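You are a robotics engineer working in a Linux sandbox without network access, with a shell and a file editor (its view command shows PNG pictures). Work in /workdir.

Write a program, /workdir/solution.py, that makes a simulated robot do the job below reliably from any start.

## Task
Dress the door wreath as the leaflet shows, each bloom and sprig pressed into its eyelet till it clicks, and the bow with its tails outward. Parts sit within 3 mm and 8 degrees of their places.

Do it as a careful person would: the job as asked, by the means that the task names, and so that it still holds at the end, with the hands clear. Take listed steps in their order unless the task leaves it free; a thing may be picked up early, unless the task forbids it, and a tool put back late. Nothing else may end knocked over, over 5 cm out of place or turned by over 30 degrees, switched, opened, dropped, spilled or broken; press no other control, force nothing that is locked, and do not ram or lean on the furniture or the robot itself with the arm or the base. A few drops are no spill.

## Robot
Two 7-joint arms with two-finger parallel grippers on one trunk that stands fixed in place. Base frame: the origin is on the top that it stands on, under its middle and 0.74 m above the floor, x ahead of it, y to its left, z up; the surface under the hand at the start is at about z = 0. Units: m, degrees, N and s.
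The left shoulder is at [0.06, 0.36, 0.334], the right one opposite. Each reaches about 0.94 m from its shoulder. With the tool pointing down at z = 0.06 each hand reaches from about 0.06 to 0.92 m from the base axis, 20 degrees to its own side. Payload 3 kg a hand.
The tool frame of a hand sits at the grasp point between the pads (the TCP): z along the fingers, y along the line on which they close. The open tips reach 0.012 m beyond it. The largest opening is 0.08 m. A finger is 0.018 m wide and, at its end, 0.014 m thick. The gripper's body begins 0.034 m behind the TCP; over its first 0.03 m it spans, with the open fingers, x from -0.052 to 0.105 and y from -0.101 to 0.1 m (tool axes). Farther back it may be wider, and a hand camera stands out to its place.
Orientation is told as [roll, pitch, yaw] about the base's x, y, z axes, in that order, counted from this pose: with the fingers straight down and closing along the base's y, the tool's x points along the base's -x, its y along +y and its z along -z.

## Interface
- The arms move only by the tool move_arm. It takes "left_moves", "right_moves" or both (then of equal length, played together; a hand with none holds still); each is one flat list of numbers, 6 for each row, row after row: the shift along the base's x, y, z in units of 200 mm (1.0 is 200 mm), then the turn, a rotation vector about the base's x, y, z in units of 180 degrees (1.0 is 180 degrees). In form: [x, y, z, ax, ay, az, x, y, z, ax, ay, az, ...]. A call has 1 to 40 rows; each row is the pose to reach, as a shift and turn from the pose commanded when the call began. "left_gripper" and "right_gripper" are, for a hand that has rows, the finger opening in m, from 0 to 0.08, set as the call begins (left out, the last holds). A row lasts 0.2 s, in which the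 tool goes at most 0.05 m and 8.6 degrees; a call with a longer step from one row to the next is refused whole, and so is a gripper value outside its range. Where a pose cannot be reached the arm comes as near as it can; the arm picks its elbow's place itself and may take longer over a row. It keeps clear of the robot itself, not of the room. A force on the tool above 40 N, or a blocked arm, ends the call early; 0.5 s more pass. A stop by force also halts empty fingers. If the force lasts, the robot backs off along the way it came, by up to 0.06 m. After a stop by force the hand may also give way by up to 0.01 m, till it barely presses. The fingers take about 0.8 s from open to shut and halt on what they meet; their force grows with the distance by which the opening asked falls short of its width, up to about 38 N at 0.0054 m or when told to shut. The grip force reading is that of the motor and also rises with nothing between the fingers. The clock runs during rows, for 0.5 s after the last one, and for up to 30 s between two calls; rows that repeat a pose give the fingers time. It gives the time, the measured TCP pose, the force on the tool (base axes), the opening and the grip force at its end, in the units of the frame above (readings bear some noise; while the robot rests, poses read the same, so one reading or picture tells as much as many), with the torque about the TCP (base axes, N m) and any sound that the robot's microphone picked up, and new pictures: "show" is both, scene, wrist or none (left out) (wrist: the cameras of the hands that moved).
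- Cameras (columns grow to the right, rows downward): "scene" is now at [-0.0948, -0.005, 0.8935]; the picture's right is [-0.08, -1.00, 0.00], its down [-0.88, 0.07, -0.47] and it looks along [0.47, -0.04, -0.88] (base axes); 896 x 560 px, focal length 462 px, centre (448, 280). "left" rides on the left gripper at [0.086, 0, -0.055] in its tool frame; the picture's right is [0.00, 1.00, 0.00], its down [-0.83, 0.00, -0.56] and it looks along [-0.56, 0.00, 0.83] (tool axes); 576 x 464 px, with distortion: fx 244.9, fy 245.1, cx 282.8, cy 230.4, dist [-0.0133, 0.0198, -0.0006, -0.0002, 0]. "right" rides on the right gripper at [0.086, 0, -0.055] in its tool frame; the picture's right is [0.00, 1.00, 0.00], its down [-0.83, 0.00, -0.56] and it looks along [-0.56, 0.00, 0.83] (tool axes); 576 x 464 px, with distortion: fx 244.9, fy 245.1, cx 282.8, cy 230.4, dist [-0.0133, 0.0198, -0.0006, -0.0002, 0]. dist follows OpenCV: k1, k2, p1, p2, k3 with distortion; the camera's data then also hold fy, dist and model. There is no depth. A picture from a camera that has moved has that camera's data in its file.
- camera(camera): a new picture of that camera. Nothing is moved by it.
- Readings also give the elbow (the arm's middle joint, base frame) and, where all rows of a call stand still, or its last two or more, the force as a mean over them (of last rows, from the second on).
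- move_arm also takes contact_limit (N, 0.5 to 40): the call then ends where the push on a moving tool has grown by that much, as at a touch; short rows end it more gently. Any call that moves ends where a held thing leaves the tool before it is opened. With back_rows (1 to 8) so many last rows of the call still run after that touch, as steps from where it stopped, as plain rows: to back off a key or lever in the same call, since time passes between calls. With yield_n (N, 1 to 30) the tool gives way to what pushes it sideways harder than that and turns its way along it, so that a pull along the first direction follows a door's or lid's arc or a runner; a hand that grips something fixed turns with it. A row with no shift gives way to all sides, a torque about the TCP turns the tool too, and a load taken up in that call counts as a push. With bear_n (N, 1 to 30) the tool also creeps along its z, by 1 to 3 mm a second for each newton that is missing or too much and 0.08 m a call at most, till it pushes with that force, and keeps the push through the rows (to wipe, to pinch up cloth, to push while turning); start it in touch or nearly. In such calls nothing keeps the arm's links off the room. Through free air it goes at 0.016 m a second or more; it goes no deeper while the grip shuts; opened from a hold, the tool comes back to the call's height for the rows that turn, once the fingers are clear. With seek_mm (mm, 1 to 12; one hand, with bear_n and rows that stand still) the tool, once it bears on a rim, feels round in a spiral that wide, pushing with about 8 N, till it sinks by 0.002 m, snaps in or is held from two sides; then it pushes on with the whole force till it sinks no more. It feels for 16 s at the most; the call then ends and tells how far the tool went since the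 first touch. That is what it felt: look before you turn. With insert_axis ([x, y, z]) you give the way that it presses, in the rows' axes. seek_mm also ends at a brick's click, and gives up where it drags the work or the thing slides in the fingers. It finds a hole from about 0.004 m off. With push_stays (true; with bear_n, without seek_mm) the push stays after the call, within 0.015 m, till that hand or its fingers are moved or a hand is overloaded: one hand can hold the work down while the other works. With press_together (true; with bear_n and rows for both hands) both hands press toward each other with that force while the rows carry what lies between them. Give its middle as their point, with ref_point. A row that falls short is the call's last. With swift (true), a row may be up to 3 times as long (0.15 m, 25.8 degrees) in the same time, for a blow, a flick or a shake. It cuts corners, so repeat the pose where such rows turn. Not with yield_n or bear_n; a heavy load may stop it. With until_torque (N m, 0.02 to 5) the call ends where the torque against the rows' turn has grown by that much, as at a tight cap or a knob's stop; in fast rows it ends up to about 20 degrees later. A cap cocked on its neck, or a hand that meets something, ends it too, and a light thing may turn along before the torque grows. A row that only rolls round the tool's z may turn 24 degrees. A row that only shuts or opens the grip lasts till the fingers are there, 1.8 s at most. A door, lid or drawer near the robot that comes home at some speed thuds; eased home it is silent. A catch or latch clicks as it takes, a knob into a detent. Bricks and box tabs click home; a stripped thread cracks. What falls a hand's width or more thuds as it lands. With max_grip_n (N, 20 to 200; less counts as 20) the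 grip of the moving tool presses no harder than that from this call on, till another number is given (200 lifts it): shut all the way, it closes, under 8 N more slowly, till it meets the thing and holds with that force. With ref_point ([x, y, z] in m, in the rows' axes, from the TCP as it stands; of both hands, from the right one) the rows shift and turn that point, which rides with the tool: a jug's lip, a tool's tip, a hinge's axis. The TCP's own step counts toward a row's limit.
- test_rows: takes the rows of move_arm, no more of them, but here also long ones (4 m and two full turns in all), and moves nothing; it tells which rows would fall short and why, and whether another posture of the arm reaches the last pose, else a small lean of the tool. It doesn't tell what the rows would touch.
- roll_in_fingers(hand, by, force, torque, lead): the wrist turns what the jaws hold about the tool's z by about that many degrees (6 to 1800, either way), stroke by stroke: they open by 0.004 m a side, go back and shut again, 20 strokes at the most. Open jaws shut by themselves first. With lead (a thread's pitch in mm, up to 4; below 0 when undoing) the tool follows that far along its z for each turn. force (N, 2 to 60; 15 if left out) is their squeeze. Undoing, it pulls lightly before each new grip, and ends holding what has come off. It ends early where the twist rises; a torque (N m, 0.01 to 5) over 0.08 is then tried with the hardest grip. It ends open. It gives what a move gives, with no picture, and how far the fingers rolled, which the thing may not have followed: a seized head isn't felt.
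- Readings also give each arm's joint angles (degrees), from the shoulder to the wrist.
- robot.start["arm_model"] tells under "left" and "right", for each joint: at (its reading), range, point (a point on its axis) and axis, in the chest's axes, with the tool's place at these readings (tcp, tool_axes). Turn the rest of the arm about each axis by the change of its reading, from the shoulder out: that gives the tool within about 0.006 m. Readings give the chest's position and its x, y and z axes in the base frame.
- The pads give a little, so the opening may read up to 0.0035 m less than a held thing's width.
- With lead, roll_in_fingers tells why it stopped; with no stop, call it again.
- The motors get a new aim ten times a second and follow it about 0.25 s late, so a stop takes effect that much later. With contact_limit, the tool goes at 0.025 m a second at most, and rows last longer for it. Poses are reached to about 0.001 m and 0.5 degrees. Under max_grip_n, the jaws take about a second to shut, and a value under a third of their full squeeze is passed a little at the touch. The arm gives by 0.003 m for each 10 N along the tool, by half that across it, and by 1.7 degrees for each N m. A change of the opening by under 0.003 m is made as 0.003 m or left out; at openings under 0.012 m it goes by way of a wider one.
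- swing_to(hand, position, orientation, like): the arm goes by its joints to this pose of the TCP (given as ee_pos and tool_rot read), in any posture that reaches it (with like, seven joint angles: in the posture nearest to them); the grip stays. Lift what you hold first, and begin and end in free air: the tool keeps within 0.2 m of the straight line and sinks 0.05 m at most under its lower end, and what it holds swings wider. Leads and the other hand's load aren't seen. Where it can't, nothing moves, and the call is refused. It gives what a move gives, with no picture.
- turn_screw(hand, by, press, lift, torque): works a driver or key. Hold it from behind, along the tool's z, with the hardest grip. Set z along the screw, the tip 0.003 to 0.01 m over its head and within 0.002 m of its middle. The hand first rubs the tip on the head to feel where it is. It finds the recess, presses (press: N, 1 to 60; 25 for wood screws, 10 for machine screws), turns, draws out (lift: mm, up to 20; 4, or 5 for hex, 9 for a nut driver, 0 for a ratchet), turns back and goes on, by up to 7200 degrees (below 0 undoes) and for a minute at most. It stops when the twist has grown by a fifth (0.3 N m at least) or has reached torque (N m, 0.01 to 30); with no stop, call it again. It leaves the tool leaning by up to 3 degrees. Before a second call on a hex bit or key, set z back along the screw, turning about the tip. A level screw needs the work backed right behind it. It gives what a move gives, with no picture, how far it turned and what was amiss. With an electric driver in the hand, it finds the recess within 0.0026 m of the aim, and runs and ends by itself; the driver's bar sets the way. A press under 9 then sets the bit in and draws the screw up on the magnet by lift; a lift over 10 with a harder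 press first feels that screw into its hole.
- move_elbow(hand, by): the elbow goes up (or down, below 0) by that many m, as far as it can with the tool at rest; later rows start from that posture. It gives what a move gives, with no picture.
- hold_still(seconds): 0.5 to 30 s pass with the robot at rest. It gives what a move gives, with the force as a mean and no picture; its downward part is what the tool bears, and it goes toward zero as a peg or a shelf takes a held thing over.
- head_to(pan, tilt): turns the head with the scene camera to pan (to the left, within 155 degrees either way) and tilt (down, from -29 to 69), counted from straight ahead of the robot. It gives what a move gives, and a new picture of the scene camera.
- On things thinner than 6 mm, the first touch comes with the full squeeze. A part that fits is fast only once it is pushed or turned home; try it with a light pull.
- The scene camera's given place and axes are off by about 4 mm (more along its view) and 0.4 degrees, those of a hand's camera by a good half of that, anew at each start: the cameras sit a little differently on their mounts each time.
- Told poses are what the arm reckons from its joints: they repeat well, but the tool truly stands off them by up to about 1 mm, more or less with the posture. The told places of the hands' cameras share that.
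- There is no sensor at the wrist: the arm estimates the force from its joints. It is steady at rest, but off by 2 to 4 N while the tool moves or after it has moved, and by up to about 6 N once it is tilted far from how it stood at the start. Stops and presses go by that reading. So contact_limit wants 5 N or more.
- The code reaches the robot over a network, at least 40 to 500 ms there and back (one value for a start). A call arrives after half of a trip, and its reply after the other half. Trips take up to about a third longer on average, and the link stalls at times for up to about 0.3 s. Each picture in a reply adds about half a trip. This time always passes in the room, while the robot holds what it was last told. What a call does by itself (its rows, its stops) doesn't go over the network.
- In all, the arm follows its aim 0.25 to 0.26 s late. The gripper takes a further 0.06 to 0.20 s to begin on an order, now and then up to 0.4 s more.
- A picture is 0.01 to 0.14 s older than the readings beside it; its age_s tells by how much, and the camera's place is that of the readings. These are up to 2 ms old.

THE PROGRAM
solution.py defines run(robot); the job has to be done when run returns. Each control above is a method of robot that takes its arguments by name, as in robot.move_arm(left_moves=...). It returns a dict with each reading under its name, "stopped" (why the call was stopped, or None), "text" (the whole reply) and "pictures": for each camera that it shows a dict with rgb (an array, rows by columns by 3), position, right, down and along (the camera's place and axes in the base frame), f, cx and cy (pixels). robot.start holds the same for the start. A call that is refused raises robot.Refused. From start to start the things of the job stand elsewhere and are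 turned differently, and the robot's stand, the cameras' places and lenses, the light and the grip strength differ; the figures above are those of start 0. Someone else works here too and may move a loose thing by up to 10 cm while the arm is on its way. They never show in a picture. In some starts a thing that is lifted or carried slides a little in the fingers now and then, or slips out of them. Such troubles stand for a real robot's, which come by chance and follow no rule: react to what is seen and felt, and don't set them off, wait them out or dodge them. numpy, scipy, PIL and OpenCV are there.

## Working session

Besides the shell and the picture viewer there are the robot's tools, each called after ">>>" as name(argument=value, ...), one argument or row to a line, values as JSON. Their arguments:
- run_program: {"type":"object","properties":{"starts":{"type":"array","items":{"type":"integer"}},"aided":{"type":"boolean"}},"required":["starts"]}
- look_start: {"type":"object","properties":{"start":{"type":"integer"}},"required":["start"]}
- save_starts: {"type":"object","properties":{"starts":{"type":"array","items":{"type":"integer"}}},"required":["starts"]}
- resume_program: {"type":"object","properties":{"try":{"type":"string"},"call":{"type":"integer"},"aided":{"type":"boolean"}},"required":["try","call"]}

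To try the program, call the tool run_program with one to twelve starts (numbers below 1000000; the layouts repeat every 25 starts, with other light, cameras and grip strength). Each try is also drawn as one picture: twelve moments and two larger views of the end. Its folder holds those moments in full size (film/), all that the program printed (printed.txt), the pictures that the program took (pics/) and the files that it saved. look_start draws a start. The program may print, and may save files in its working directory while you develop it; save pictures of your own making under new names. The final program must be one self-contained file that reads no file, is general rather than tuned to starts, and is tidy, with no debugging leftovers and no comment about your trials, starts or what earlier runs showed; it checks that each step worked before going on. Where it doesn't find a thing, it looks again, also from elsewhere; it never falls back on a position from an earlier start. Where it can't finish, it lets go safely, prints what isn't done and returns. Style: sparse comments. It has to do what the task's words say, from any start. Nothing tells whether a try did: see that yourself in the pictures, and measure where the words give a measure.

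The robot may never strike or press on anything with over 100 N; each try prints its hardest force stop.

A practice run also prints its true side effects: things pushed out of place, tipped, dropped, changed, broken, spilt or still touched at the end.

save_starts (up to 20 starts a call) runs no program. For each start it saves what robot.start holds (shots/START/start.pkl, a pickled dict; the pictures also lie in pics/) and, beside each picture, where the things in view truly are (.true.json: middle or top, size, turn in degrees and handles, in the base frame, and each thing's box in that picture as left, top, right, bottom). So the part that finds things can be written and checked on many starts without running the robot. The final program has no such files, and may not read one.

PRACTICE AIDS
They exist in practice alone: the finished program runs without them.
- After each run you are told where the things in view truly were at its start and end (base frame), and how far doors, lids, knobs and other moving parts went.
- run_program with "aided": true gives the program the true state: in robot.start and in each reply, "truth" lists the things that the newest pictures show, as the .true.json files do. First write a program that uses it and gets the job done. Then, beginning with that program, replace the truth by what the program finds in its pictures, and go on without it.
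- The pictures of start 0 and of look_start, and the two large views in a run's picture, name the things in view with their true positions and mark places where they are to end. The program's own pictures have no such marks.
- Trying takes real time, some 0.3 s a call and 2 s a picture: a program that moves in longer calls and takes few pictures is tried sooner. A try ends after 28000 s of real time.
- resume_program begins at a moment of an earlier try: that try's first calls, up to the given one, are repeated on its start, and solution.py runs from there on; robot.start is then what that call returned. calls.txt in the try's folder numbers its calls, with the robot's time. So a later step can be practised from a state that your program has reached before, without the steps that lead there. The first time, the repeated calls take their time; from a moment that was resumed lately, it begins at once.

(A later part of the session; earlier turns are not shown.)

```bash
cd /workdir && cat src/g_world.py src/h_job.py
```

```text
# ---------------------------------------------------------------- what is known of the table

STEM_LENGTH, SEATED_DEPTH, BOARD_FLOOR = 0.012, 0.0118, 0.006


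class Part:
    """A part that is not on the ring yet; a pegged one still stands in its hole in a board."""

    def __init__(self, kind, centre, pose=None):
        self.kind, self.centre, self.pose, self.pegged, self.failures = kind, centre, pose, False, 0

    def place(self, pose):
        self.centre, self.pose = core(pose), pose

    def solid(self):
        if self.pose is None:
            radius = 0.034 if self.kind == 'bow' else 0.013
            return Solid(frame((*self.centre[:2], 0.022)), (radius, 1, 0.018), 0.009, 0)
        if self.kind == 'bow':
            return Solid(self.pose @ frame((0, 0.012, 0.0215)), (0.0335, 0.022, 0.0075), 0.002)
        return Solid(self.pose @ frame((0, 0, 0.027)), (0.0105, 1, 0.006), 0.008, 0)

    def hull(self):
        if self.pose is None:
            return slices(self.solid())[0]
        return carry(self.pose @ frame(CORE), (OUTLINE[self.kind] - CORE) * 1.15)


class World:
    def __init__(self):
        self.table = self.leaflet = self.ring = None
        self.boards, self.parts, self.filled, self.doubts = [], [], set(), []

    def card(self):
        return carry(self.leaflet, CARD.mean(0) + (CARD - CARD.mean(0)) * 1.06)

    def free(self, kind=None):
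        return [seat for seat, name in enumerate(SEAT_KINDS) if seat not in self.filled and kind in (None, name)]

    def seat(self, seat, turn=0.0):
        """Pose of a part that sits home; the bow's tails point away from the ring's middle."""
        return self.ring @ frame(SEATS[seat] - SEATED_DEPTH * Z, spin(2, np.asarray(turn) - np.pi / 2))

    def seated(self):
        return [Part(SEAT_KINDS[seat], core(self.seat(seat)), self.seat(seat)) for seat in self.filled]

    def floor(self, points, margin=0.0):
        return BOARD_TOP * on_board(self.boards, points, margin)

    def over_ring(self, point, margin):
        return abs(norm((point - self.ring[:3, 3])[:2]) - 0.116) < 0.023 + margin

    def seat_under(self, part):
        """The eyelet of its own kind in which a part stands without having clicked, if any."""
        for seat in self.free(part.kind):
            off = inverse(self.seat(seat)) @ part.pose
            if norm(off[:2, 3]) < 0.004 and off[2, 3] < 0.01 and leaning(off) < rad(20) and (seat or off[0, 0] > 0):
                return seat

    def room(self):
        """The table, the walls along its far and right edges, the shelf above it and the leaflet."""
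        far, right = self.table[1, 0], self.table[0, 1]
        leaflet = Solid(frame((far, 0, 0)), (0.24, 2, 0.28))
        if self.leaflet is not None:
            far, slope = min(far, self.leaflet[0, 3] + 0.19), CARD[3] - CARD[0]
            face = self.leaflet @ frame(CARD.mean(0), spin(1, np.arctan2(slope[0], slope[2])))
            leaflet = Solid(face @ frame((0.1, 0, 0)), (0.1, 0.21, norm(slope) / 2), 0.012)
        return [Solid(frame((0, 0, -1)), (2, 2, 1)), Solid(frame((far + 1, 0, 0)), (1, 2, 2), 0.012), leaflet,
                Solid(frame((0, right - 1, 0)), (2, 1, 2), 0.012), Solid(frame((far + 0.77, 0, 1.68)), (1, 2, 1), 0.01)]

    def fixtures(self):
        return ([Solid(self.ring @ frame((0, 0, 0.01)), (0.023, 1, 0.0103), 0, 0.116)] +
                [Solid(board @ frame((0, 0, 0.008)), (*BOARD_HALF, 0.009), 0.001) for board in self.boards] +
                [part.solid() for part in self.seated()])

    def things(self, but=None):
        return self.fixtures() + [part.solid() for part in self.parts if part is not but]

    def take_stock(self, pictures):
        """Lists the parts that are not on the ring yet; those that have not moved keep what is known of them."""
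        def worth(kind, find):
            doubts = sum(kind == name and norm(find.centre - centre) < 0.025 for name, centre in self.doubts)
            if kind == 'bow':
                return max(find.length - 0.046, 0) / 0.02 - find.strength - doubts
            return find.strength - 0.3 * doubts - 0.3 * (kind == 'pompom' and self.over_ring(find.centre, 0.017))

        taken = [part.solid() for part in self.seated()] + MAST + ROBOT
        finds = [find for find in find_parts(pictures, self.table, self.boards)
                 if all(distance(solid, find.centre) > 0.008 for solid in taken)]
        parts, reds = [], [find for find in finds if find.kind == 'red rose']
        if reds and self.free('bow'):
            bow = max(reds, key=lambda find: worth('bow', find))
            loops = [find for find in reds if norm(find.centre - bow.centre) < 0.05 and abs(find.length - bow.length) < 0.004]
            parts.append(Part('bow', np.mean([find.centre for find in loops], 0)))
        for kind in ('red rose', 'pink rose', 'sprig', 'pompom'):
            same = [find for find in finds if find.kind == kind and all(norm(find.centre - part.centre) > 0.03 for part in parts)]
            same.sort(key=lambda find: -worth(kind, find))
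            parts += [Part(kind, find.centre) for find in same[:len(self.free(kind))]]
        self.parts = [next((old for old in self.parts if old.kind == part.kind and
                            norm((old.centre - part.centre)[:2]) < 0.014), part) for part in parts]


# ---------------------------------------------------------------- looking

AJAR, POMPOM_LIES, BOW_LIES = 0.052, rad(48.5), rad(20)


def pointing(position, yaw=0.0, pitch=0.0):
    """A tool that points down, turned about the vertical and leant so that its camera rises."""
    return frame(position, spin(2, yaw) @ spin(1, pitch) @ DOWN)


class Watcher:
    """Moves the hands about above the table and keeps the picture of the world up to date."""

    def __init__(self, robot):
        self.robot, self.arms, self.world = robot, Arms(robot), World()
        self.mount = {hand: inverse(self.arms.tool(hand)) @ camera_pose(robot.start['pictures'][hand]) for hand in HANDS}
        self.wood, self.rest, self.calibrated = {}, {}, False
        self.hand = self.held = self.grip = None

    def space(self, hand, solids=None, skin=None):
        """Room for a hand among these solids; by default, for travelling above everything on the table."""
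        if skin is None:
            skin = hand_skin(self.arms.width(hand))
            if self.held:
                points = carry(inverse(self.grip), OUTLINE[self.held.kind][::3])
                skin = np.vstack([skin, np.c_[points, np.full(len(points), 0.002)]])
        other = OTHER[hand]
        joints = self.rest[other] if other == self.hand else self.arms.joints(other)
        return Space(hand, self.world.room() + (solids or [Solid(frame((0, 0, -1)), (2, 2, 1.055))]), joints, skin)

    def use(self, hand):
        """Makes this the working hand; the other one rests out of the way."""
        if self.hand not in (None, hand):
            self.arms.travel(self.space(self.hand), self.rest[self.hand])
        self.hand = hand

    def travel(self, hand, joints):
        self.use(hand)
        self.arms.travel(self.space(hand), joints)

    def picture(self, camera, reply=None, whole=False):
        """The newest picture of a camera, without the robot and, unless whole, without the leaflet."""
        arms = self.arms
        data = (reply or arms.reply)['pictures'][camera]
        covers = robot_covers({hand: arms.joints(hand) for hand in HANDS}, {hand: arms.width(hand) for hand in HANDS}, camera)
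        pose = camera_pose(data)
        if camera in HANDS:
            pose = arms.tool(camera) @ self.mount[camera]
            covers += finger_covers(arms.tool(camera), arms.width(camera))
        picture = Picture(data, pose, covers + ([] if whole else [self.world.card()]), self.wood.get(camera))
        self.wood[camera] = picture.wood
        return picture

    def view(self, hands, target, before=(), reach=0.17):
        """A list with a picture of the target from a side other than those before; empty if no hand gets there."""
        options, used = [], [(target - old.pose[:3, 3]) / norm(target - old.pose[:3, 3]) for old in before]
        tall = self.world.room()[1:] + MAST + ROBOT
        for hand in hands:
            space, near = self.space(hand), self.arms.joints(hand)
            for yaw in rad(np.arange(-180, 180, 30)):
                for pitch, length in ((0, 1), (-15, 1.15), (20, 1.15), (0, 1.4), (40, 1.3), (20, 1.8)):
                    axes = pointing((0, 0, 0), yaw, rad(pitch))
                    eye = axes @ self.mount[hand]
                    sightline = eye[:3, :3] @ [0, -0.07, 1]
                    tool = shifted(axes, target - eye[:3, 3] - reach * length * sightline)
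                    new = min([norm(sightline - old) for old in used], default=1)
                    if new < 0.4 or space.hand_gap(tool) < 0.015:
                        continue
                    joints, costs = space.ranked(tool, near)
                    if len(joints):
                        line = target - np.linspace(0.04, reach * length, 12)[:, None] * sightline
                        hidden = clearance(tall, line, np.zeros(12), 0.03) < 0.02
                        cost = costs[0] + 0.6 * (hand != self.hand) + length - 2 * min(new, 0.85) + 4 * hidden
                        options.append((cost, hand, joints[0]))
                        break
        if not options:
            return []
        _, hand, joints = min(options, key=lambda option: option[0])
        self.travel(hand, joints)
        self.arms.go(hand, show='wrist')
        return [self.picture(hand)]

    def prepare(self):
        """Brings both hands to rest high up, where their cameras and the head's overlook the table."""
        arms, world = self.arms, self.world
        world.table = find_table([self.picture('scene', self.robot.head_to(pan=0, tilt=65), True)])
        for hand in HANDS:
            arms.go(hand, pointing((0.38, np.clip(arms.aim[hand][1, 3], -0.36, 0.5), 0.34)), step=0.04, opening=AJAR)
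            space = self.space(hand)
            self.rest[hand] = space.ranked(pointing((0.27, SHOULDER[hand][1], 0.5), 0, rad(15)))[0][0]
            arms.travel(space, self.rest[hand])

    def survey(self, spots=()):
        """Finds everything anew, with a closer look at these spots."""
        self.use(None)
        world, pictures = self.world, [self.picture('scene', self.robot.head_to(pan=0, tilt=65), True)]
        self.arms.reply = self.robot.move_arm(left_moves=[0.0] * 6, right_moves=[0.0] * 6, show='wrist')
        pictures += [self.picture(hand, whole=True) for hand in HANDS]
        world.table = find_table(pictures)
        world.leaflet = find_leaflet(pictures[0], world.table)
        for picture in pictures:
            picture.cover([world.card()])
        world.boards = find_boards(pictures, world.table)
        middle = find_band(pictures)
        if self.calibrated:
            close = self.view(HANDS, middle + RING_TOP * Z, reach=0.21)
            if close and self.check_ring(close[0]) < 3:
                ring = find_ring(close, world.filled, frame(middle, world.ring[:3, :3]), rad(36))[0]
                if np.greater(apart(ring, world.ring), (0.005, rad(2.5))).any():
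                    world.ring = ring
                    self.check_ring(close[0])
            pictures += close
        else:
            world.ring = frame(middle)
        for spot in spots:
            pictures += self.view(HANDS, np.r_[spot[:2], 0.02], reach=0.26)
        world.take_stock(pictures)

    def calibrate(self):
        """Finds the ring's exact pose and how each camera sits on its hand, from eyelets seen from three sides."""
        world, views = self.world, []
        for hand in HANDS:
            pictures = []
            for _ in range(3):
                pictures += self.view([hand], world.ring[:3, 3] + RING_TOP * Z, pictures, 0.21)
            views += [(hand, picture) for picture in pictures]
        if len(views) < 4:
            raise Setback('the hands do not get a look at the ring')
        rings = find_ring([picture for _, picture in views], world.filled, world.ring, np.pi)
        seen = [(hand, picture, picture.pose, find_eyelets(picture, ring, world.free()))
                for (hand, picture), ring in zip(views, rings)]
        if sum(len(eyelets) >= 6 for *_, eyelets in seen) < 4 or len(set().union(*(view[3] for view in seen))) < 15:
            raise Setback('the ring does not show clearly')
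        world.ring = rings[0]

        def residuals(x):
            seats, out = carry(world.ring @ placed(x[12:]), SEATS), [x[:12] / np.tile([0.006] * 3 + [0.012] * 3, 2)]
            for hand, picture, pose, eyelets in seen:
                picture.pose = nudge(pose, x[6 * HANDS.index(hand):][:6])
                out += [picture.pixels(seats[seat]) - pixel for seat, pixel in eyelets.items()]
            return np.concatenate(out)

        fit = least_squares(residuals, np.zeros(15), loss='soft_l1', f_scale=0.7, x_scale=1e-3)
        if np.median(np.abs(fit.fun[12:])) > 0.6:
            raise Setback('the views of the ring do not agree')
        self.mount = {hand: nudge(self.mount[hand], fit.x[6 * i:][:6]) for i, hand in enumerate(HANDS)}
        world.ring, self.calibrated = world.ring @ placed(fit.x[12:]), True
        return fit

    def check_ring(self, picture, seat=0):
        """Corrects the ring's pose by its open eyelets, above all those near a seat; tells how many bear it out."""
        world = self.world
        eyelets = find_eyelets(picture, world.ring, world.free())

        def residuals(x):
            seats = carry(world.ring @ placed(x), SEATS)
            return np.concatenate([x / [0.005, 0.005, 0.01]] + [
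                (picture.pixels(seats[other]) - pixel) / (0.4 + 8 * norm(SEATS[other] - SEATS[seat]))
                for other, pixel in eyelets.items()])

        fit = least_squares(residuals, np.zeros(3), loss='cauchy', f_scale=2, x_scale=1e-3)
        agreed = [other for other, miss in zip(eyelets, norm(fit.fun[3:].reshape(-1, 2), axis=1)) if miss < 2.5]
        if len(agreed) <= 0.6 * len(eyelets):
            return 0
        world.ring = world.ring @ placed(fit.x)
        return len(agreed)

    def seated_show(self, picture):
        """True unless the picture shows that the parts on the ring are not where they should be."""
        matches = [self.sights([picture], part)[0].match(part.pose) for part in self.world.seated()]
        fits = [fit for fit, share in matches if share > 0.7]
        return bool(matches) and (not fits or np.median(fits) > 0.5)

    def sights(self, pictures, part, pitch=0.0007):
        world = self.world
        covers = [other.hull() for other in world.parts + world.seated() if other.centre is not part.centre and
                  norm(other.centre - part.centre) > 0.01 and
                  (other.kind in ('sprig', 'bow') or part.kind in ('bow', other.kind) or 'rose' in part.kind and 'rose' in other.kind)]
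        floor = RING_TOP if world.over_ring(part.centre, -0.008) else world.floor(part.centre, -0.02)
        radius = 0.062 if part.kind == 'bow' else 0.044
        return [Sight(picture, part.kind, part.centre, radius, covers, pitch, floor) for picture in pictures]

    def spot(self, picture, part):
        """Moves a part's centre to where this picture shows it."""
        world = self.world
        others = [other.solid() for other in world.parts + world.seated() if other is not part]
        finds = [find for find in find_parts([picture], world.table, world.boards)
                 if find.kind == part.kind.replace('bow', 'red rose') and
                 norm(find.centre - part.centre) < (0.02 if part.pegged else 0.07) and
                 all(distance(solid, find.centre) > 0 for solid in others)]
        if not finds:
            raise Missing('the %s is not where it was seen' % part.kind)
        best = max(finds, key=lambda find: find.strength - 6 * norm(find.centre - part.centre))
        span = 0.05 if part.kind == 'bow' else 0.001
        part.centre = np.mean([find.centre for find in finds if norm(find.centre - best.centre) < span], 0)

    def measure(self, pictures, part):
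        """Sets a resting part's pose from close pictures; on a flat top it stands upright or lies on stem and head."""
        world, sights = self.world, self.sights(pictures, part)
        pose = part.pose if part.pegged else locate(sights, part.kind, part.centre)
        tip, tilt = pose[:3, 3], leaning(pose)
        raised = on_board(world.boards, tip, -0.01)
        if tilt < rad(15) and (raised or part.kind != 'bow') and not world.over_ring(tip, 0):
            heights = [BOARD_FLOOR] if part.pegged else [BOARD_FLOOR, BOARD_TOP] if raised else [0]
            height = min(heights, key=lambda z: abs(z - tip[2]))
            pose = settle(sights, pose, lambda trial: np.r_[200 * trial[:2, 2], 8000 * (trial[2, 3] - height)], (8, 4, 2))[0]
        elif (part.kind == 'pompom' and abs(tilt - POMPOM_LIES) < rad(16) and not world.over_ring(core(pose), 0.012) and
              (raised or not on_board(world.boards, tip, 0.003)) and raised == on_board(world.boards, core(pose))):
            pose = settle(sights, pose, lambda trial: [1000 * (leaning(trial) - POMPOM_LIES)], (8, 4, 2))[0]
        fits, shares = np.transpose([sight.match(pose) for sight in sights])
        if fits @ shares < 0.55 * max(shares.sum(), 0.4) or (shares[-1] > 0.5 and fits[-1] < 0.4):
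            raise Missing('the %s is not where it was seen' % part.kind)
        part.place(pose)
        return fits

    def feel(self, picture):
        """Updates how the held part sits in the fingers and tells how well that matches the picture."""
        tool, part, before = self.arms.tool(self.hand), self.held, inverse(self.grip)
        part.place(tool @ before)
        sights, into = self.sights([picture], part, 0.00045), inverse(tool)

        # One camera cannot tell a shift along the tool's x from one along its z.
        def belief(trial):
            now = into @ trial
            turn = rotvec(now[:3, :3] @ before[:3, :3].T)
            return np.r_[(core(now) - core(before)) * [30000, 0, 3000], 8000 * core(now)[1], turn * [60, 300, 60]]

        part.place(settle(sights, part.pose, belief, (8, 4, 2))[0])
        self.grip = inverse(part.pose) @ tool
        picture.cover([part.hull()])
        return sights[0].match(part.pose)[0]
```

```bash
cd /workdir && cat src/d_pic.py src/e_fit.py; cat src/x_dev.py
```

```text
# ---------------------------------------------------------------- pictures

def ramp(values, low, high):
    return np.clip((values - low) / (high - low), 0, 1).astype(np.float32)


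def blur(image, sigma):
    return cv2.GaussianBlur(image, (0, 0), sigma)


def plane(xs, ys, z):
    return np.stack(np.broadcast_arrays(xs[:, None], ys, z), -1)


def nudge(pose, change):
    """The pose moved in its own axes by a shift and a rotation vector."""
    return pose @ frame(change[:3], rotation(change[3:]))


def camera_pose(data):
    return frame(data['position'], Rotation.from_matrix(np.stack([data['right'], data['down'], data['along']], 1)).as_matrix())


class Picture:
    """A picture as tones: log red over green, log green over blue and log green, all zero on the table's wood."""

    def __init__(self, data, pose, covers, wood=None):
        self.pose, self.lens = pose, data.get('dist', np.zeros(5))
        self.focal, self.middle = np.array([data['f'], data.get('fy', data['f'])]), np.array([data['cx'], data['cy']])
        logs = np.log(data['rgb'].astype(np.float32) + 4)
        self.tone = np.dstack([logs[..., 0] - logs[..., 1], logs[..., 1] - logs[..., 2], logs[..., 1]])
        self.range = np.full(logs.shape[:2], 9, np.float32)
        self.cover(covers)
        self.wood = self.find_wood() if wood is None else wood
        self.tone -= self.wood

    def cover(self, bodies):
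        """Leaves out what lies behind these convex bodies."""
        for body in bodies:
            if ((body - self.pose[:3, 3]) @ self.pose[:3, 2]).mean() > 0.02:
                layer = np.full_like(self.range, 9)
                near = norm(body - self.pose[:3, 3], axis=1).min() - 0.01
                cv2.fillConvexPoly(layer, cv2.convexHull(np.rint(self.pixels(body)).astype(np.int32)), near)
                np.minimum(self.range, layer, out=self.range)

    def find_wood(self):
        tones, shown = self.sample(plane(np.arange(0.12, 0.48, 0.005), np.arange(-0.42, 0.36, 0.005), 0.0))
        tones = tones[shown]
        yellow = tones @ [0.5, 1, 0]
        low, high = np.percentile(yellow, (55, 82))
        return np.median(tones[(yellow >= low) & (yellow <= high)], 0)

    def pixels(self, points):
        local = (points - self.pose[:3, 3]) @ self.pose[:3, :3]
        flat = np.clip(local[..., :2] / np.maximum(local[..., 2:], 0.01), -3, 3)
        x, y, square = flat[..., 0], flat[..., 1], (flat ** 2).sum(-1, keepdims=True)
        k1, k2, p1, p2, k3 = self.lens
        skew = 2 * flat * (p1 * y + p2 * x)[..., None] + square * np.array([p2, p1])
        return (flat * (1 + square * (k1 + square * (k2 + square * k3))) + skew) * self.focal + self.middle

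    def sample(self, points):
        """The tones at a sheet of points, and which of these are in open view."""
        at = self.pixels(points).astype(np.float32)
        return (cv2.remap(self.tone, at, None, cv2.INTER_LINEAR, borderMode=cv2.BORDER_REPLICATE),
                cv2.remap(self.range, at, None, cv2.INTER_NEAREST) > norm(points - self.pose[:3, 3], axis=-1))


def hue(tone):
    """Magenta against green: zero on wood, boards and anything grey, in light and shade."""
    return 0.84 * tone[..., 0] - 0.54 * tone[..., 1]


def bumps(tone, size):
    """Contrast that runs in all directions, unlike that of edges and grain; `size` is its scale in pixels."""
    light = blur(tone[..., 2] + tone[..., 0] * np.minimum(np.abs(hue(tone)), 0.6), 0.45 * size)
    dx, dy = np.gradient(light)
    xx, xy, yy = (blur(product, 1.5 * size) for product in (dx * dx, dx * dy, dy * dy))
    return size * np.sqrt(np.maximum((xx + yy) / 2 - np.hypot((xx - yy) / 2, xy), 0))


def greyness(tone):
    return ramp(-tone[..., 1], 0.08, 0.2)


BALL = np.array([p / norm(p) for p in lattice(*[(-1, 0, 1)] * 3) if p.any()]) * 1.08


def circle(radius, count):
    return spin(2, np.linspace(0, 2 * np.pi, count, endpoint=False)) @ [radius, 0, 0]


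def slices(solid, count=1):
    """Convex bodies that together hold what there is of a solid above the table."""
    x, y, z = np.array(solid.half) + solid.pad
    ground = lattice((-x, x), (-y, y), [0]) if solid.bend is None else circle(1.04 * (x + solid.bend), 12)
    levels = np.linspace(-z, z, count + 1)
    return [np.maximum(carry(solid.pose, np.vstack([ground + low * Z, ground + high * Z])), [-9, -9, 0])
            for low, high in zip(levels, levels[1:])]


def finger_covers(tool, opening):
    pad = lattice((-.0105, .0105), (-.001, .0155), (.0135, -.009))
    shank = np.vstack([lattice((-.0115, .0115), (.003, .018), [-.008]), lattice((-.013, .013), (.0, .032), [-.036])])
    return [carry(tool, (body + [0, opening / 2, 0]) * [1, side, 1]) for body in (pad, shank) for side in (1, -1)]


def robot_covers(joints, openings, camera):
    covers = [body for solid in MAST[:3] + ROBOT[1:] if solid.half[2] > 0.01 for body in slices(solid, 10)]
    for hand in HANDS:
        tool = links(hand, joints[hand])[6]
        own = (BALL_LINK >= 5) * (hand == camera)
        covers += [centre + BALL * radius for centre, radius in zip(arm_balls(hand, joints[hand])[~own], BALL_RADIUS[~own])]
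        if hand != camera:
            covers += finger_covers(tool, openings[hand])
    return covers


# ---------------------------------------------------------------- the parts' shapes and poses

# A part's frame has its origin at the stem's tip and z toward the head; a bow's tails point along y. Sizes in mm.
HEAD, STEM, PEARL, BERRIES = np.eye(4, 3) * 255


def lathe(*profile):
    angles = np.linspace(0, 2 * np.pi, 16, endpoint=False)
    return np.array([(r * np.cos(a), r * np.sin(a), h) for r, h in profile for a in angles])


def bow_pieces(loop=((5.4, 5, 20.3), (24.7, 9.2, 28.9), (30.1, 10.7, 30.2), (33.8, 11.5, 27.5), (34.9, 11.7, 22.9),
                     (34.4, 11.5, 18.1), (30.7, 10.8, 13.9), (24.3, 9.3, 15.3), (6.1, 4.3, 20.5)),
               tail=((6.8, 4.1, 14.6), (24.3, 34.3, 13), (13.1, 27.8, 14), (9.5, 35.2, 13.6), (-0.5, 7.2, 13.9))):
    pieces = [(STEM, lattice((-7.1, 7.1), (-1.3, 1.3), (0, 12))), (HEAD, lattice((-5.2, 5.2), (-6, 6), (12.8, 25.9)))]
    for side in (1, -1):
        for ends in zip(loop, loop[1:]):
            pieces.append((HEAD, np.array([(side * x, s * y, z) for x, y, z in ends for s in (1, -1)])))
        for corners in ((0, 1, 2, 4), (0, 2, 3, 4)):
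            pieces.append((HEAD, np.array(tail)[list(corners)] * [side, 1, 1]))
    return pieces


STALK = [(STEM, lathe((2.5, 0), (2.5, 12))), (STEM, lathe((7.4, 12.2), (7.4, 15)))]
ROSE = STALK + [(HEAD, lathe((8.8, 15.3), (15.5, 20.5), (18, 28.1), (18.2, 32.6), (13.9, 37.5), (8.7, 40.1)))]
SHAPES = {
    'bow': bow_pieces(), 'red rose': ROSE, 'pink rose': ROSE,
    'sprig': STALK + [(STEM, lathe((6.7, 15.4), (16.6, 22.4), (16.2, 25.1), (13.7, 29.9))),
                      (BERRIES, lathe((8, 29.8), (7, 33), (4, 36.2)))],
    'pompom': STALK + [(HEAD, lathe((11, 15), (18.6, 19.4), (17.7, 26.6), (12.9, 33))),
                       (PEARL, lathe((2.6, 34.6), (1.8, 36.2)))]}
SHAPES = {kind: [(paint, points / 1000) for paint, points in pieces] for kind, pieces in SHAPES.items()}
OUTLINE = {kind: np.vstack([points for _, points in pieces]) for kind, pieces in SHAPES.items()}
CORE = np.array([0, 0, 0.025])


def core(pose):
    return pose[..., :3, 3] + pose[..., :3, :3] @ CORE


def greenness(tone):
    return ramp(-hue(tone), 0.15, 0.45) * ramp(-tone[..., 0], 0.1, 0.3)


def evidence(kind, tone, grain):
    """How much each pixel looks like the part's head, its green and its pearl; `grain` is the pixels in a petal."""
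    tint, green = hue(tone), greenness(tone)
    head = pearl = np.zeros_like(green)
    if kind == 'pompom':
        rough = bumps(tone, grain) * ramp(blur(np.abs(tint), 1.5 * grain), 0.3, 0.12)
        level = max(np.sort(rough, axis=None)[-int(150 * grain ** 2)], 0.03)
        white = ramp(-tone[..., 1], 0.1, 0.22)
        head = ramp(rough, 0.3 * level, 0.6 * level) * (1 - white) * (1 - green)
        pearl = white * ramp(blur(head, 3 * grain), 0.45, 0.6) * ramp(tone[..., 2] - blur(tone[..., 2], 3 * grain), -0.05, 0.1)
    elif kind != 'sprig':
        head = ramp(tint, 0.15, 0.5) if kind == 'pink rose' else ramp(tint, 0.25, 0.9)
    return np.dstack([head, green, pearl])


class Sight:
    """What one picture shows of a part, on a sheet that faces the camera at the part's place."""

    def __init__(self, picture, kind, centre, radius, covers=(), pitch=0.0007, floor=0.0):
        along = centre - picture.pose[:3, 3]
        self.eye, self.focal, self.half = picture.pose[:3, 3], norm(along) / pitch, int(radius / pitch / 4) * 4
        down = np.cross(along, picture.pose[:3, 0])
        self.axes = np.stack([axis / norm(axis) for axis in (np.cross(down, along), down, along)], 1)
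        steps = (np.arange(-self.half, self.half) + 0.5) * pitch
        tone, shown = picture.sample(centre + steps[None, :, None] * self.axes[:, 0] + steps[:, None, None] * self.axes[:, 1])
        known = shown.astype(np.uint8)
        for cover in covers:
            if ((cover - self.eye) @ self.axes[:, 2]).min() > 0.01:
                cv2.fillConvexPoly(known, cv2.convexHull(self.corners(cover)), 0, shift=4)
        self.pieces, self.floor, self.known = SHAPES[kind], floor, known[..., None].astype(np.float32)
        self.seen = evidence(kind, tone, 0.00135 / pitch)
        self.points, self.cuts = OUTLINE[kind], np.cumsum([len(points) for _, points in self.pieces])[:-1]
        self.middles = np.array([points.mean(0) for _, points in self.pieces])

    def corners(self, points):
        local = (points - self.eye) @ self.axes
        return np.rint(16 * (local[:, :2] / np.maximum(local[:, 2:], 0.01) * self.focal + self.half - 0.5)).astype(np.int32)

    def draw(self, pose):
        image = np.zeros(self.seen.shape, np.uint8)
        corners = np.split(self.corners(np.maximum(carry(pose, self.points), [-9, -9, self.floor])), self.cuts)
        for i in np.argsort(-norm(carry(pose, self.middles) - self.eye, axis=1)):
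            cv2.fillConvexPoly(image, cv2.convexHull(corners[i]), self.pieces[i][0].tolist(), cv2.LINE_AA, 4)
        return image * np.float32(1 / 255)

    def misfit(self, pose, cell):
        """Differences between the drawn part and the picture, averaged over cells of so many pixels."""
        size = 2 * self.half // cell
        small = cv2.resize((self.draw(pose) - self.seen) * self.known, (size, size), interpolation=cv2.INTER_AREA)
        return (blur(small, 0.7) * np.float32([cell, 1.3 * cell, 1.3 * cell])).ravel()

    def match(self, pose):
        """How well the drawn part overlaps what is seen, and the share of it that is in view."""
        whole = self.draw(pose)
        drawn, seen = whole * self.known, self.seen * self.known
        near = cv2.dilate(drawn.max(2), np.ones((13, 13)))[..., None]
        return np.minimum(drawn, seen).sum() / max(np.maximum(drawn, seen * near).sum(), 200), drawn.sum() / max(whole.sum(), 1)


def settle(sights, pose, belief, cells=(4, 2), rounds=7):
    """Pose that best explains the sights, and its cost; `belief` gives further residuals of a pose."""
    pivot = frame(CORE)
    for cell in cells:
        def residuals(trial):
            return np.concatenate([sight.misfit(trial, cell) for sight in sights] + [np.float32(belief(trial))])

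        def moved(change):
            return nudge(pose @ pivot, change * [1, 1, 1, 40, 40, 40] * 0.00035 * cell) @ inverse(pivot)

        now = residuals(pose)
        for _ in range(rounds):
            slopes = np.array([residuals(moved(unit / 2)) - residuals(moved(-unit / 2)) for unit in np.eye(6)])
            change = np.linalg.solve(slopes @ slopes.T + 0.2 * cell * np.eye(6), -slopes @ now)
            trials = [moved(change * share) for share in (0.5, 1, 2)]
            results = [residuals(trial) for trial in trials]
            best = np.argmin([result @ result for result in results])
            gain = now @ now - results[best] @ results[best]
            if gain > 0:
                pose, now = trials[best], results[best]
            if gain < 0.002 * (now @ now):
                break
    return pose, now @ now


def stance(centre, tilt, toward, twist=0.0):
    axes = spin(2, toward) @ spin(1, tilt) @ spin(2, twist)
    return frame(centre - axes @ CORE, axes)


def locate(sights, kind, centre):
    """Pose of a part that lies anyhow near the centre."""
    def belief(pose):
        lowest = carry(pose, OUTLINE[kind])[:, 2].min()
        return [1500 * (lowest - np.clip(lowest, 0, 0.02))]

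    turns = rad(np.arange(0, 360, 45))
    if kind == 'bow':
        guesses = [stance(centre, rad(tilt), turn, rad(90)) for tilt in (0, 60, 100, 180) for turn in turns]
    else:
        guesses = [stance(centre, rad(tilt), 0) for tilt in (0, 180)]
        guesses += [stance(centre, rad(tilt), turn) for tilt in (55, 135) for turn in turns]
    first = sorted((settle(sights, guess, belief, [8], 3) for guess in guesses), key=lambda fit: fit[1])
    second = min((settle(sights, pose, belief, [4]) for pose, _ in first[:5]), key=lambda fit: fit[1])
    return settle(sights, second[0], belief, [2])[0]


import pickle, time, traceback
np.set_printoptions(linewidth=200, suppress=True, precision=4)
class Spy:
    def __init__(s, robot):
        s.r = robot; s.start = robot.start; s.Refused = robot.Refused; s.log = []; s.tag = ''; s.last = robot.start; s.n = 0
    def __getattr__(s, name):
        f = getattr(s.r, name)
        def call(**k):
            s.n += 1
            try:
                o = f(**k)
            except s.Refused as x:
                LOG('   #%d REFUSED' % s.n, name, x, np.round(k.get('like', 0))); raise
            ex = [l for l in o['text'].split('\n') if not l.startswith(('time', 'left_', 'right_', 'chest', 'head pan', 'left joints', 'right joints', 'every row'))]
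            if ex and ex != ['heard: snap']: LOG('   #%d !' % s.n, name, [e[:150] for e in ex])
            if 'time' in o: s.last = o
            return o
        return call
LOGF = open('dev.txt', 'w')
def LOG(*a): print(*a, file=LOGF, flush=True)
REC = []
def mm(v): return np.round(np.asarray(v) * 1e3, 1)
def wrap(cls, name, after):
    f = getattr(cls, name)
    def g(self, *a, **k):
        t = time.process_time(); before = getattr(self, 'grip', None), getattr(getattr(self, 'world', 0), 'ring', None)
        try: out = f(self, *a, **k)
        except Setback as x:
            if not hasattr(x, 'told'): x.told = LOG('#%d t%.0f %s: Setback %s' % (self.robot.n, self.robot.last['time'], name, x))
            raise
        s = after(self, out, before, *a)
        if s: LOG('#%d t%.0f %s (%.1fs) %s' % (self.robot.n, self.robot.last['time'], name, time.process_time() - t, s))
        return out
    setattr(cls, name, g)
def near_truth(J, p):
    T = [t for t in J.robot.last.get('truth', []) if not any(k in t['name'] for k in ('ring', 'board', 'leaflet'))]
    return min(T, key=lambda t: norm(t['centre'] - p)) if T else None
MID = {'bow': (0, .012, .0155), 'red rose': (0, 0, .0205), 'pink rose': (0, 0, .0205), 'sprig': (0, 0, .0185), 'pompom': (0, 0, .0185)}
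def versus(J, part):
    c = carry(part.pose, [MID[part.kind]])[0]; t = near_truth(J, c)
    return 'tilt %.0f' % np.degrees(leaning(part.pose)) + (' /%d err %s' % (t['tilt'], mm(c - t['centre'])) if t and norm(c - t['centre']) < .03 else '')
_pic = Watcher.picture
def picture(self, camera, reply=None, whole=False):
    p = _pic(self, camera, reply, whole); o = reply or self.arms.reply
    p.id = len(REC); d = o['pictures'][camera]
    REC.append(dict(n=self.robot.n, camera=camera, data={**d, 'rgb': cv2.imencode('.png', d['rgb'])[1]}, pose=p.pose, wood=p.wood, range=cv2.imencode('.png', np.uint16(np.maximum(p.range, 0) * 1000))[1],
                    tool=self.arms.tool(camera) if camera in HANDS else None, width=self.arms.width(camera) if camera in HANDS else None, truth=o.get('truth'), notes=[]))
    return p
Watcher.picture = picture
def a_measure(J, out, b, pictures, part):
    REC[pictures[-1].id]['notes'].append(('measure', part.kind, part.pose, [p.id for p in pictures]))
    return '%s %s at %s fits %s pic %d' % (part.kind, versus(J, part), mm(part.centre).astype(int), np.round(out, 2), pictures[-1].id)
def a_feel(J, out, b, picture):
    g, g0 = inverse(J.grip), inverse(b[0]); REC[picture.id]['notes'].append(('feel', J.held.kind, J.held.pose, J.arms.tool(J.hand) @ g0))
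    return '%s tip moved %s core %s turn %.1f fit %.2f w %.1f pic %d' % (versus(J, J.held), mm((g - g0)[:3, 3]), mm(core(g) - core(g0)), np.degrees(np.arccos(min(1, g[:3, 2] @ g0[:3, 2]))), out, J.arms.width(J.hand) * 1e3, picture.id)
wrap(Job, 'measure', a_measure); wrap(Job, 'feel', a_feel)
wrap(Job, 'check_ring', lambda J, o, b, p, seat=0: 'n %s seat %d moved %s' % (o, seat, mm(carry(J.world.ring, SEATS)[seat, :2] - carry(b[1], SEATS)[seat, :2])))
wrap(Job, 'calibrate', lambda J, o, b: 'x %s px %.2f n %d' % (mm(o.x), np.median(np.abs(o.fun[12:])), len(o.fun) // 2 - 6))
wrap(Job, 'survey', lambda J, o, b, *a: 'ring %s %.1f ' % (mm(J.world.ring[:2, 3]), np.degrees(heading(J.world.ring))) + ' '.join('%s%s' % (p.kind[:3], mm(p.centre[:2]).astype(int)) for p in J.world.parts if not on_board(J.world.boards, p.centre, -.012)) + ' n=%d' % len(J.world.parts))
def lean_of(g): return np.degrees(np.arctan2(inverse(g)[0, 2], -inverse(g)[2, 2]))
wrap(Job, 'plan_grip', lambda J, o, b, part, s: 'none' if not o else '%s lean %.0f slant %.0f cost %.1f q %s' % (o.hand + ' ROUGH' * (not o.true), lean_of(o.grip), np.degrees(slant(o.stop.tool)), o.stop.cost, np.degrees(o.stop.joints).astype(int)))
wrap(Job, 'enter', lambda J, o, b, stop, seat: '%s seat %d depth %.1f cost %.1f slant %.0f' % (o, seat, J.depth() * 1e3, stop.cost, np.degrees(slant(stop.tool))))
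wrap(Job, 'press', lambda J, o, b, seat: 'seat %d %s %s' % (seat, SEAT_KINDS[seat], '==========' if o else 'NO CLICK'))
wrap(Job, 'fit_next', lambda *a: '')
wrap(Job, 'make_room', lambda *a: 'done')
wrap(Job, 'set_down', lambda J, o, b, *a: 'at %s tilt %.0f' % (mm(J.world.parts[-1].centre), np.degrees(leaning(J.world.parts[-1].pose))))
_go = Arms.go
def go(self, hand, *goals, **k):
    a = self.aim[hand]; ok = _go(self, hand, *goals, **k)
    if k.get('contact_limit') in (7, 26, 6, 30) or 'bear_n' in k or not ok:
        LOG('      go %s ok %s off %s F %s %s' % ({x: k[x] for x in ('contact_limit', 'seek_mm') if x in k}, ok, mm(self.tool(hand)[:3, 3] - (goals[-1] if goals else a)[:3, 3]), self.force(hand), 'snap' * ('snap' in self.reply['text'])))
    return ok
Arms.go = go
JOBS = []
wrap(Job, 'prepare', lambda J, o, b: JOBS.append(J))
_run = run
def run(robot):
    r = Spy(robot)
    try: _run(r)
    except Exception: LOG(traceback.format_exc()); print(traceback.format_exc()[-600:])
    try:
        J = JOBS[0]; J.survey(); o = r.head_to(pan=0, tilt=65); rows = []
        ring = [t for t in o.get('truth', []) if 'ring' in t['name']]
        if ring:
            F = frame(np.array(ring[0]['centre']) * [1, 1, 0], J.world.ring[:3, :3]); S = carry(F, SEATS)
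            for t in o['truth']:
                d = norm(S[:, :2] - t['centre'][:2], axis=1)
                if d.min() < .02: rows.append('%d:%s z%.0f t%d' % (d.argmin(), t['name'].split()[-1][:3], t['centre'][2] * 1e3, t['tilt']))
        LOG('FINAL', len(J.world.filled), ' '.join(sorted(rows, key=lambda r: int(r.split(':')[0]))))
    except Exception: LOG(traceback.format_exc())
    LOG('END t', r.last['time'], 'calls', r.n)
    pickle.dump(REC, open('rec.pkl', 'wb'))
```

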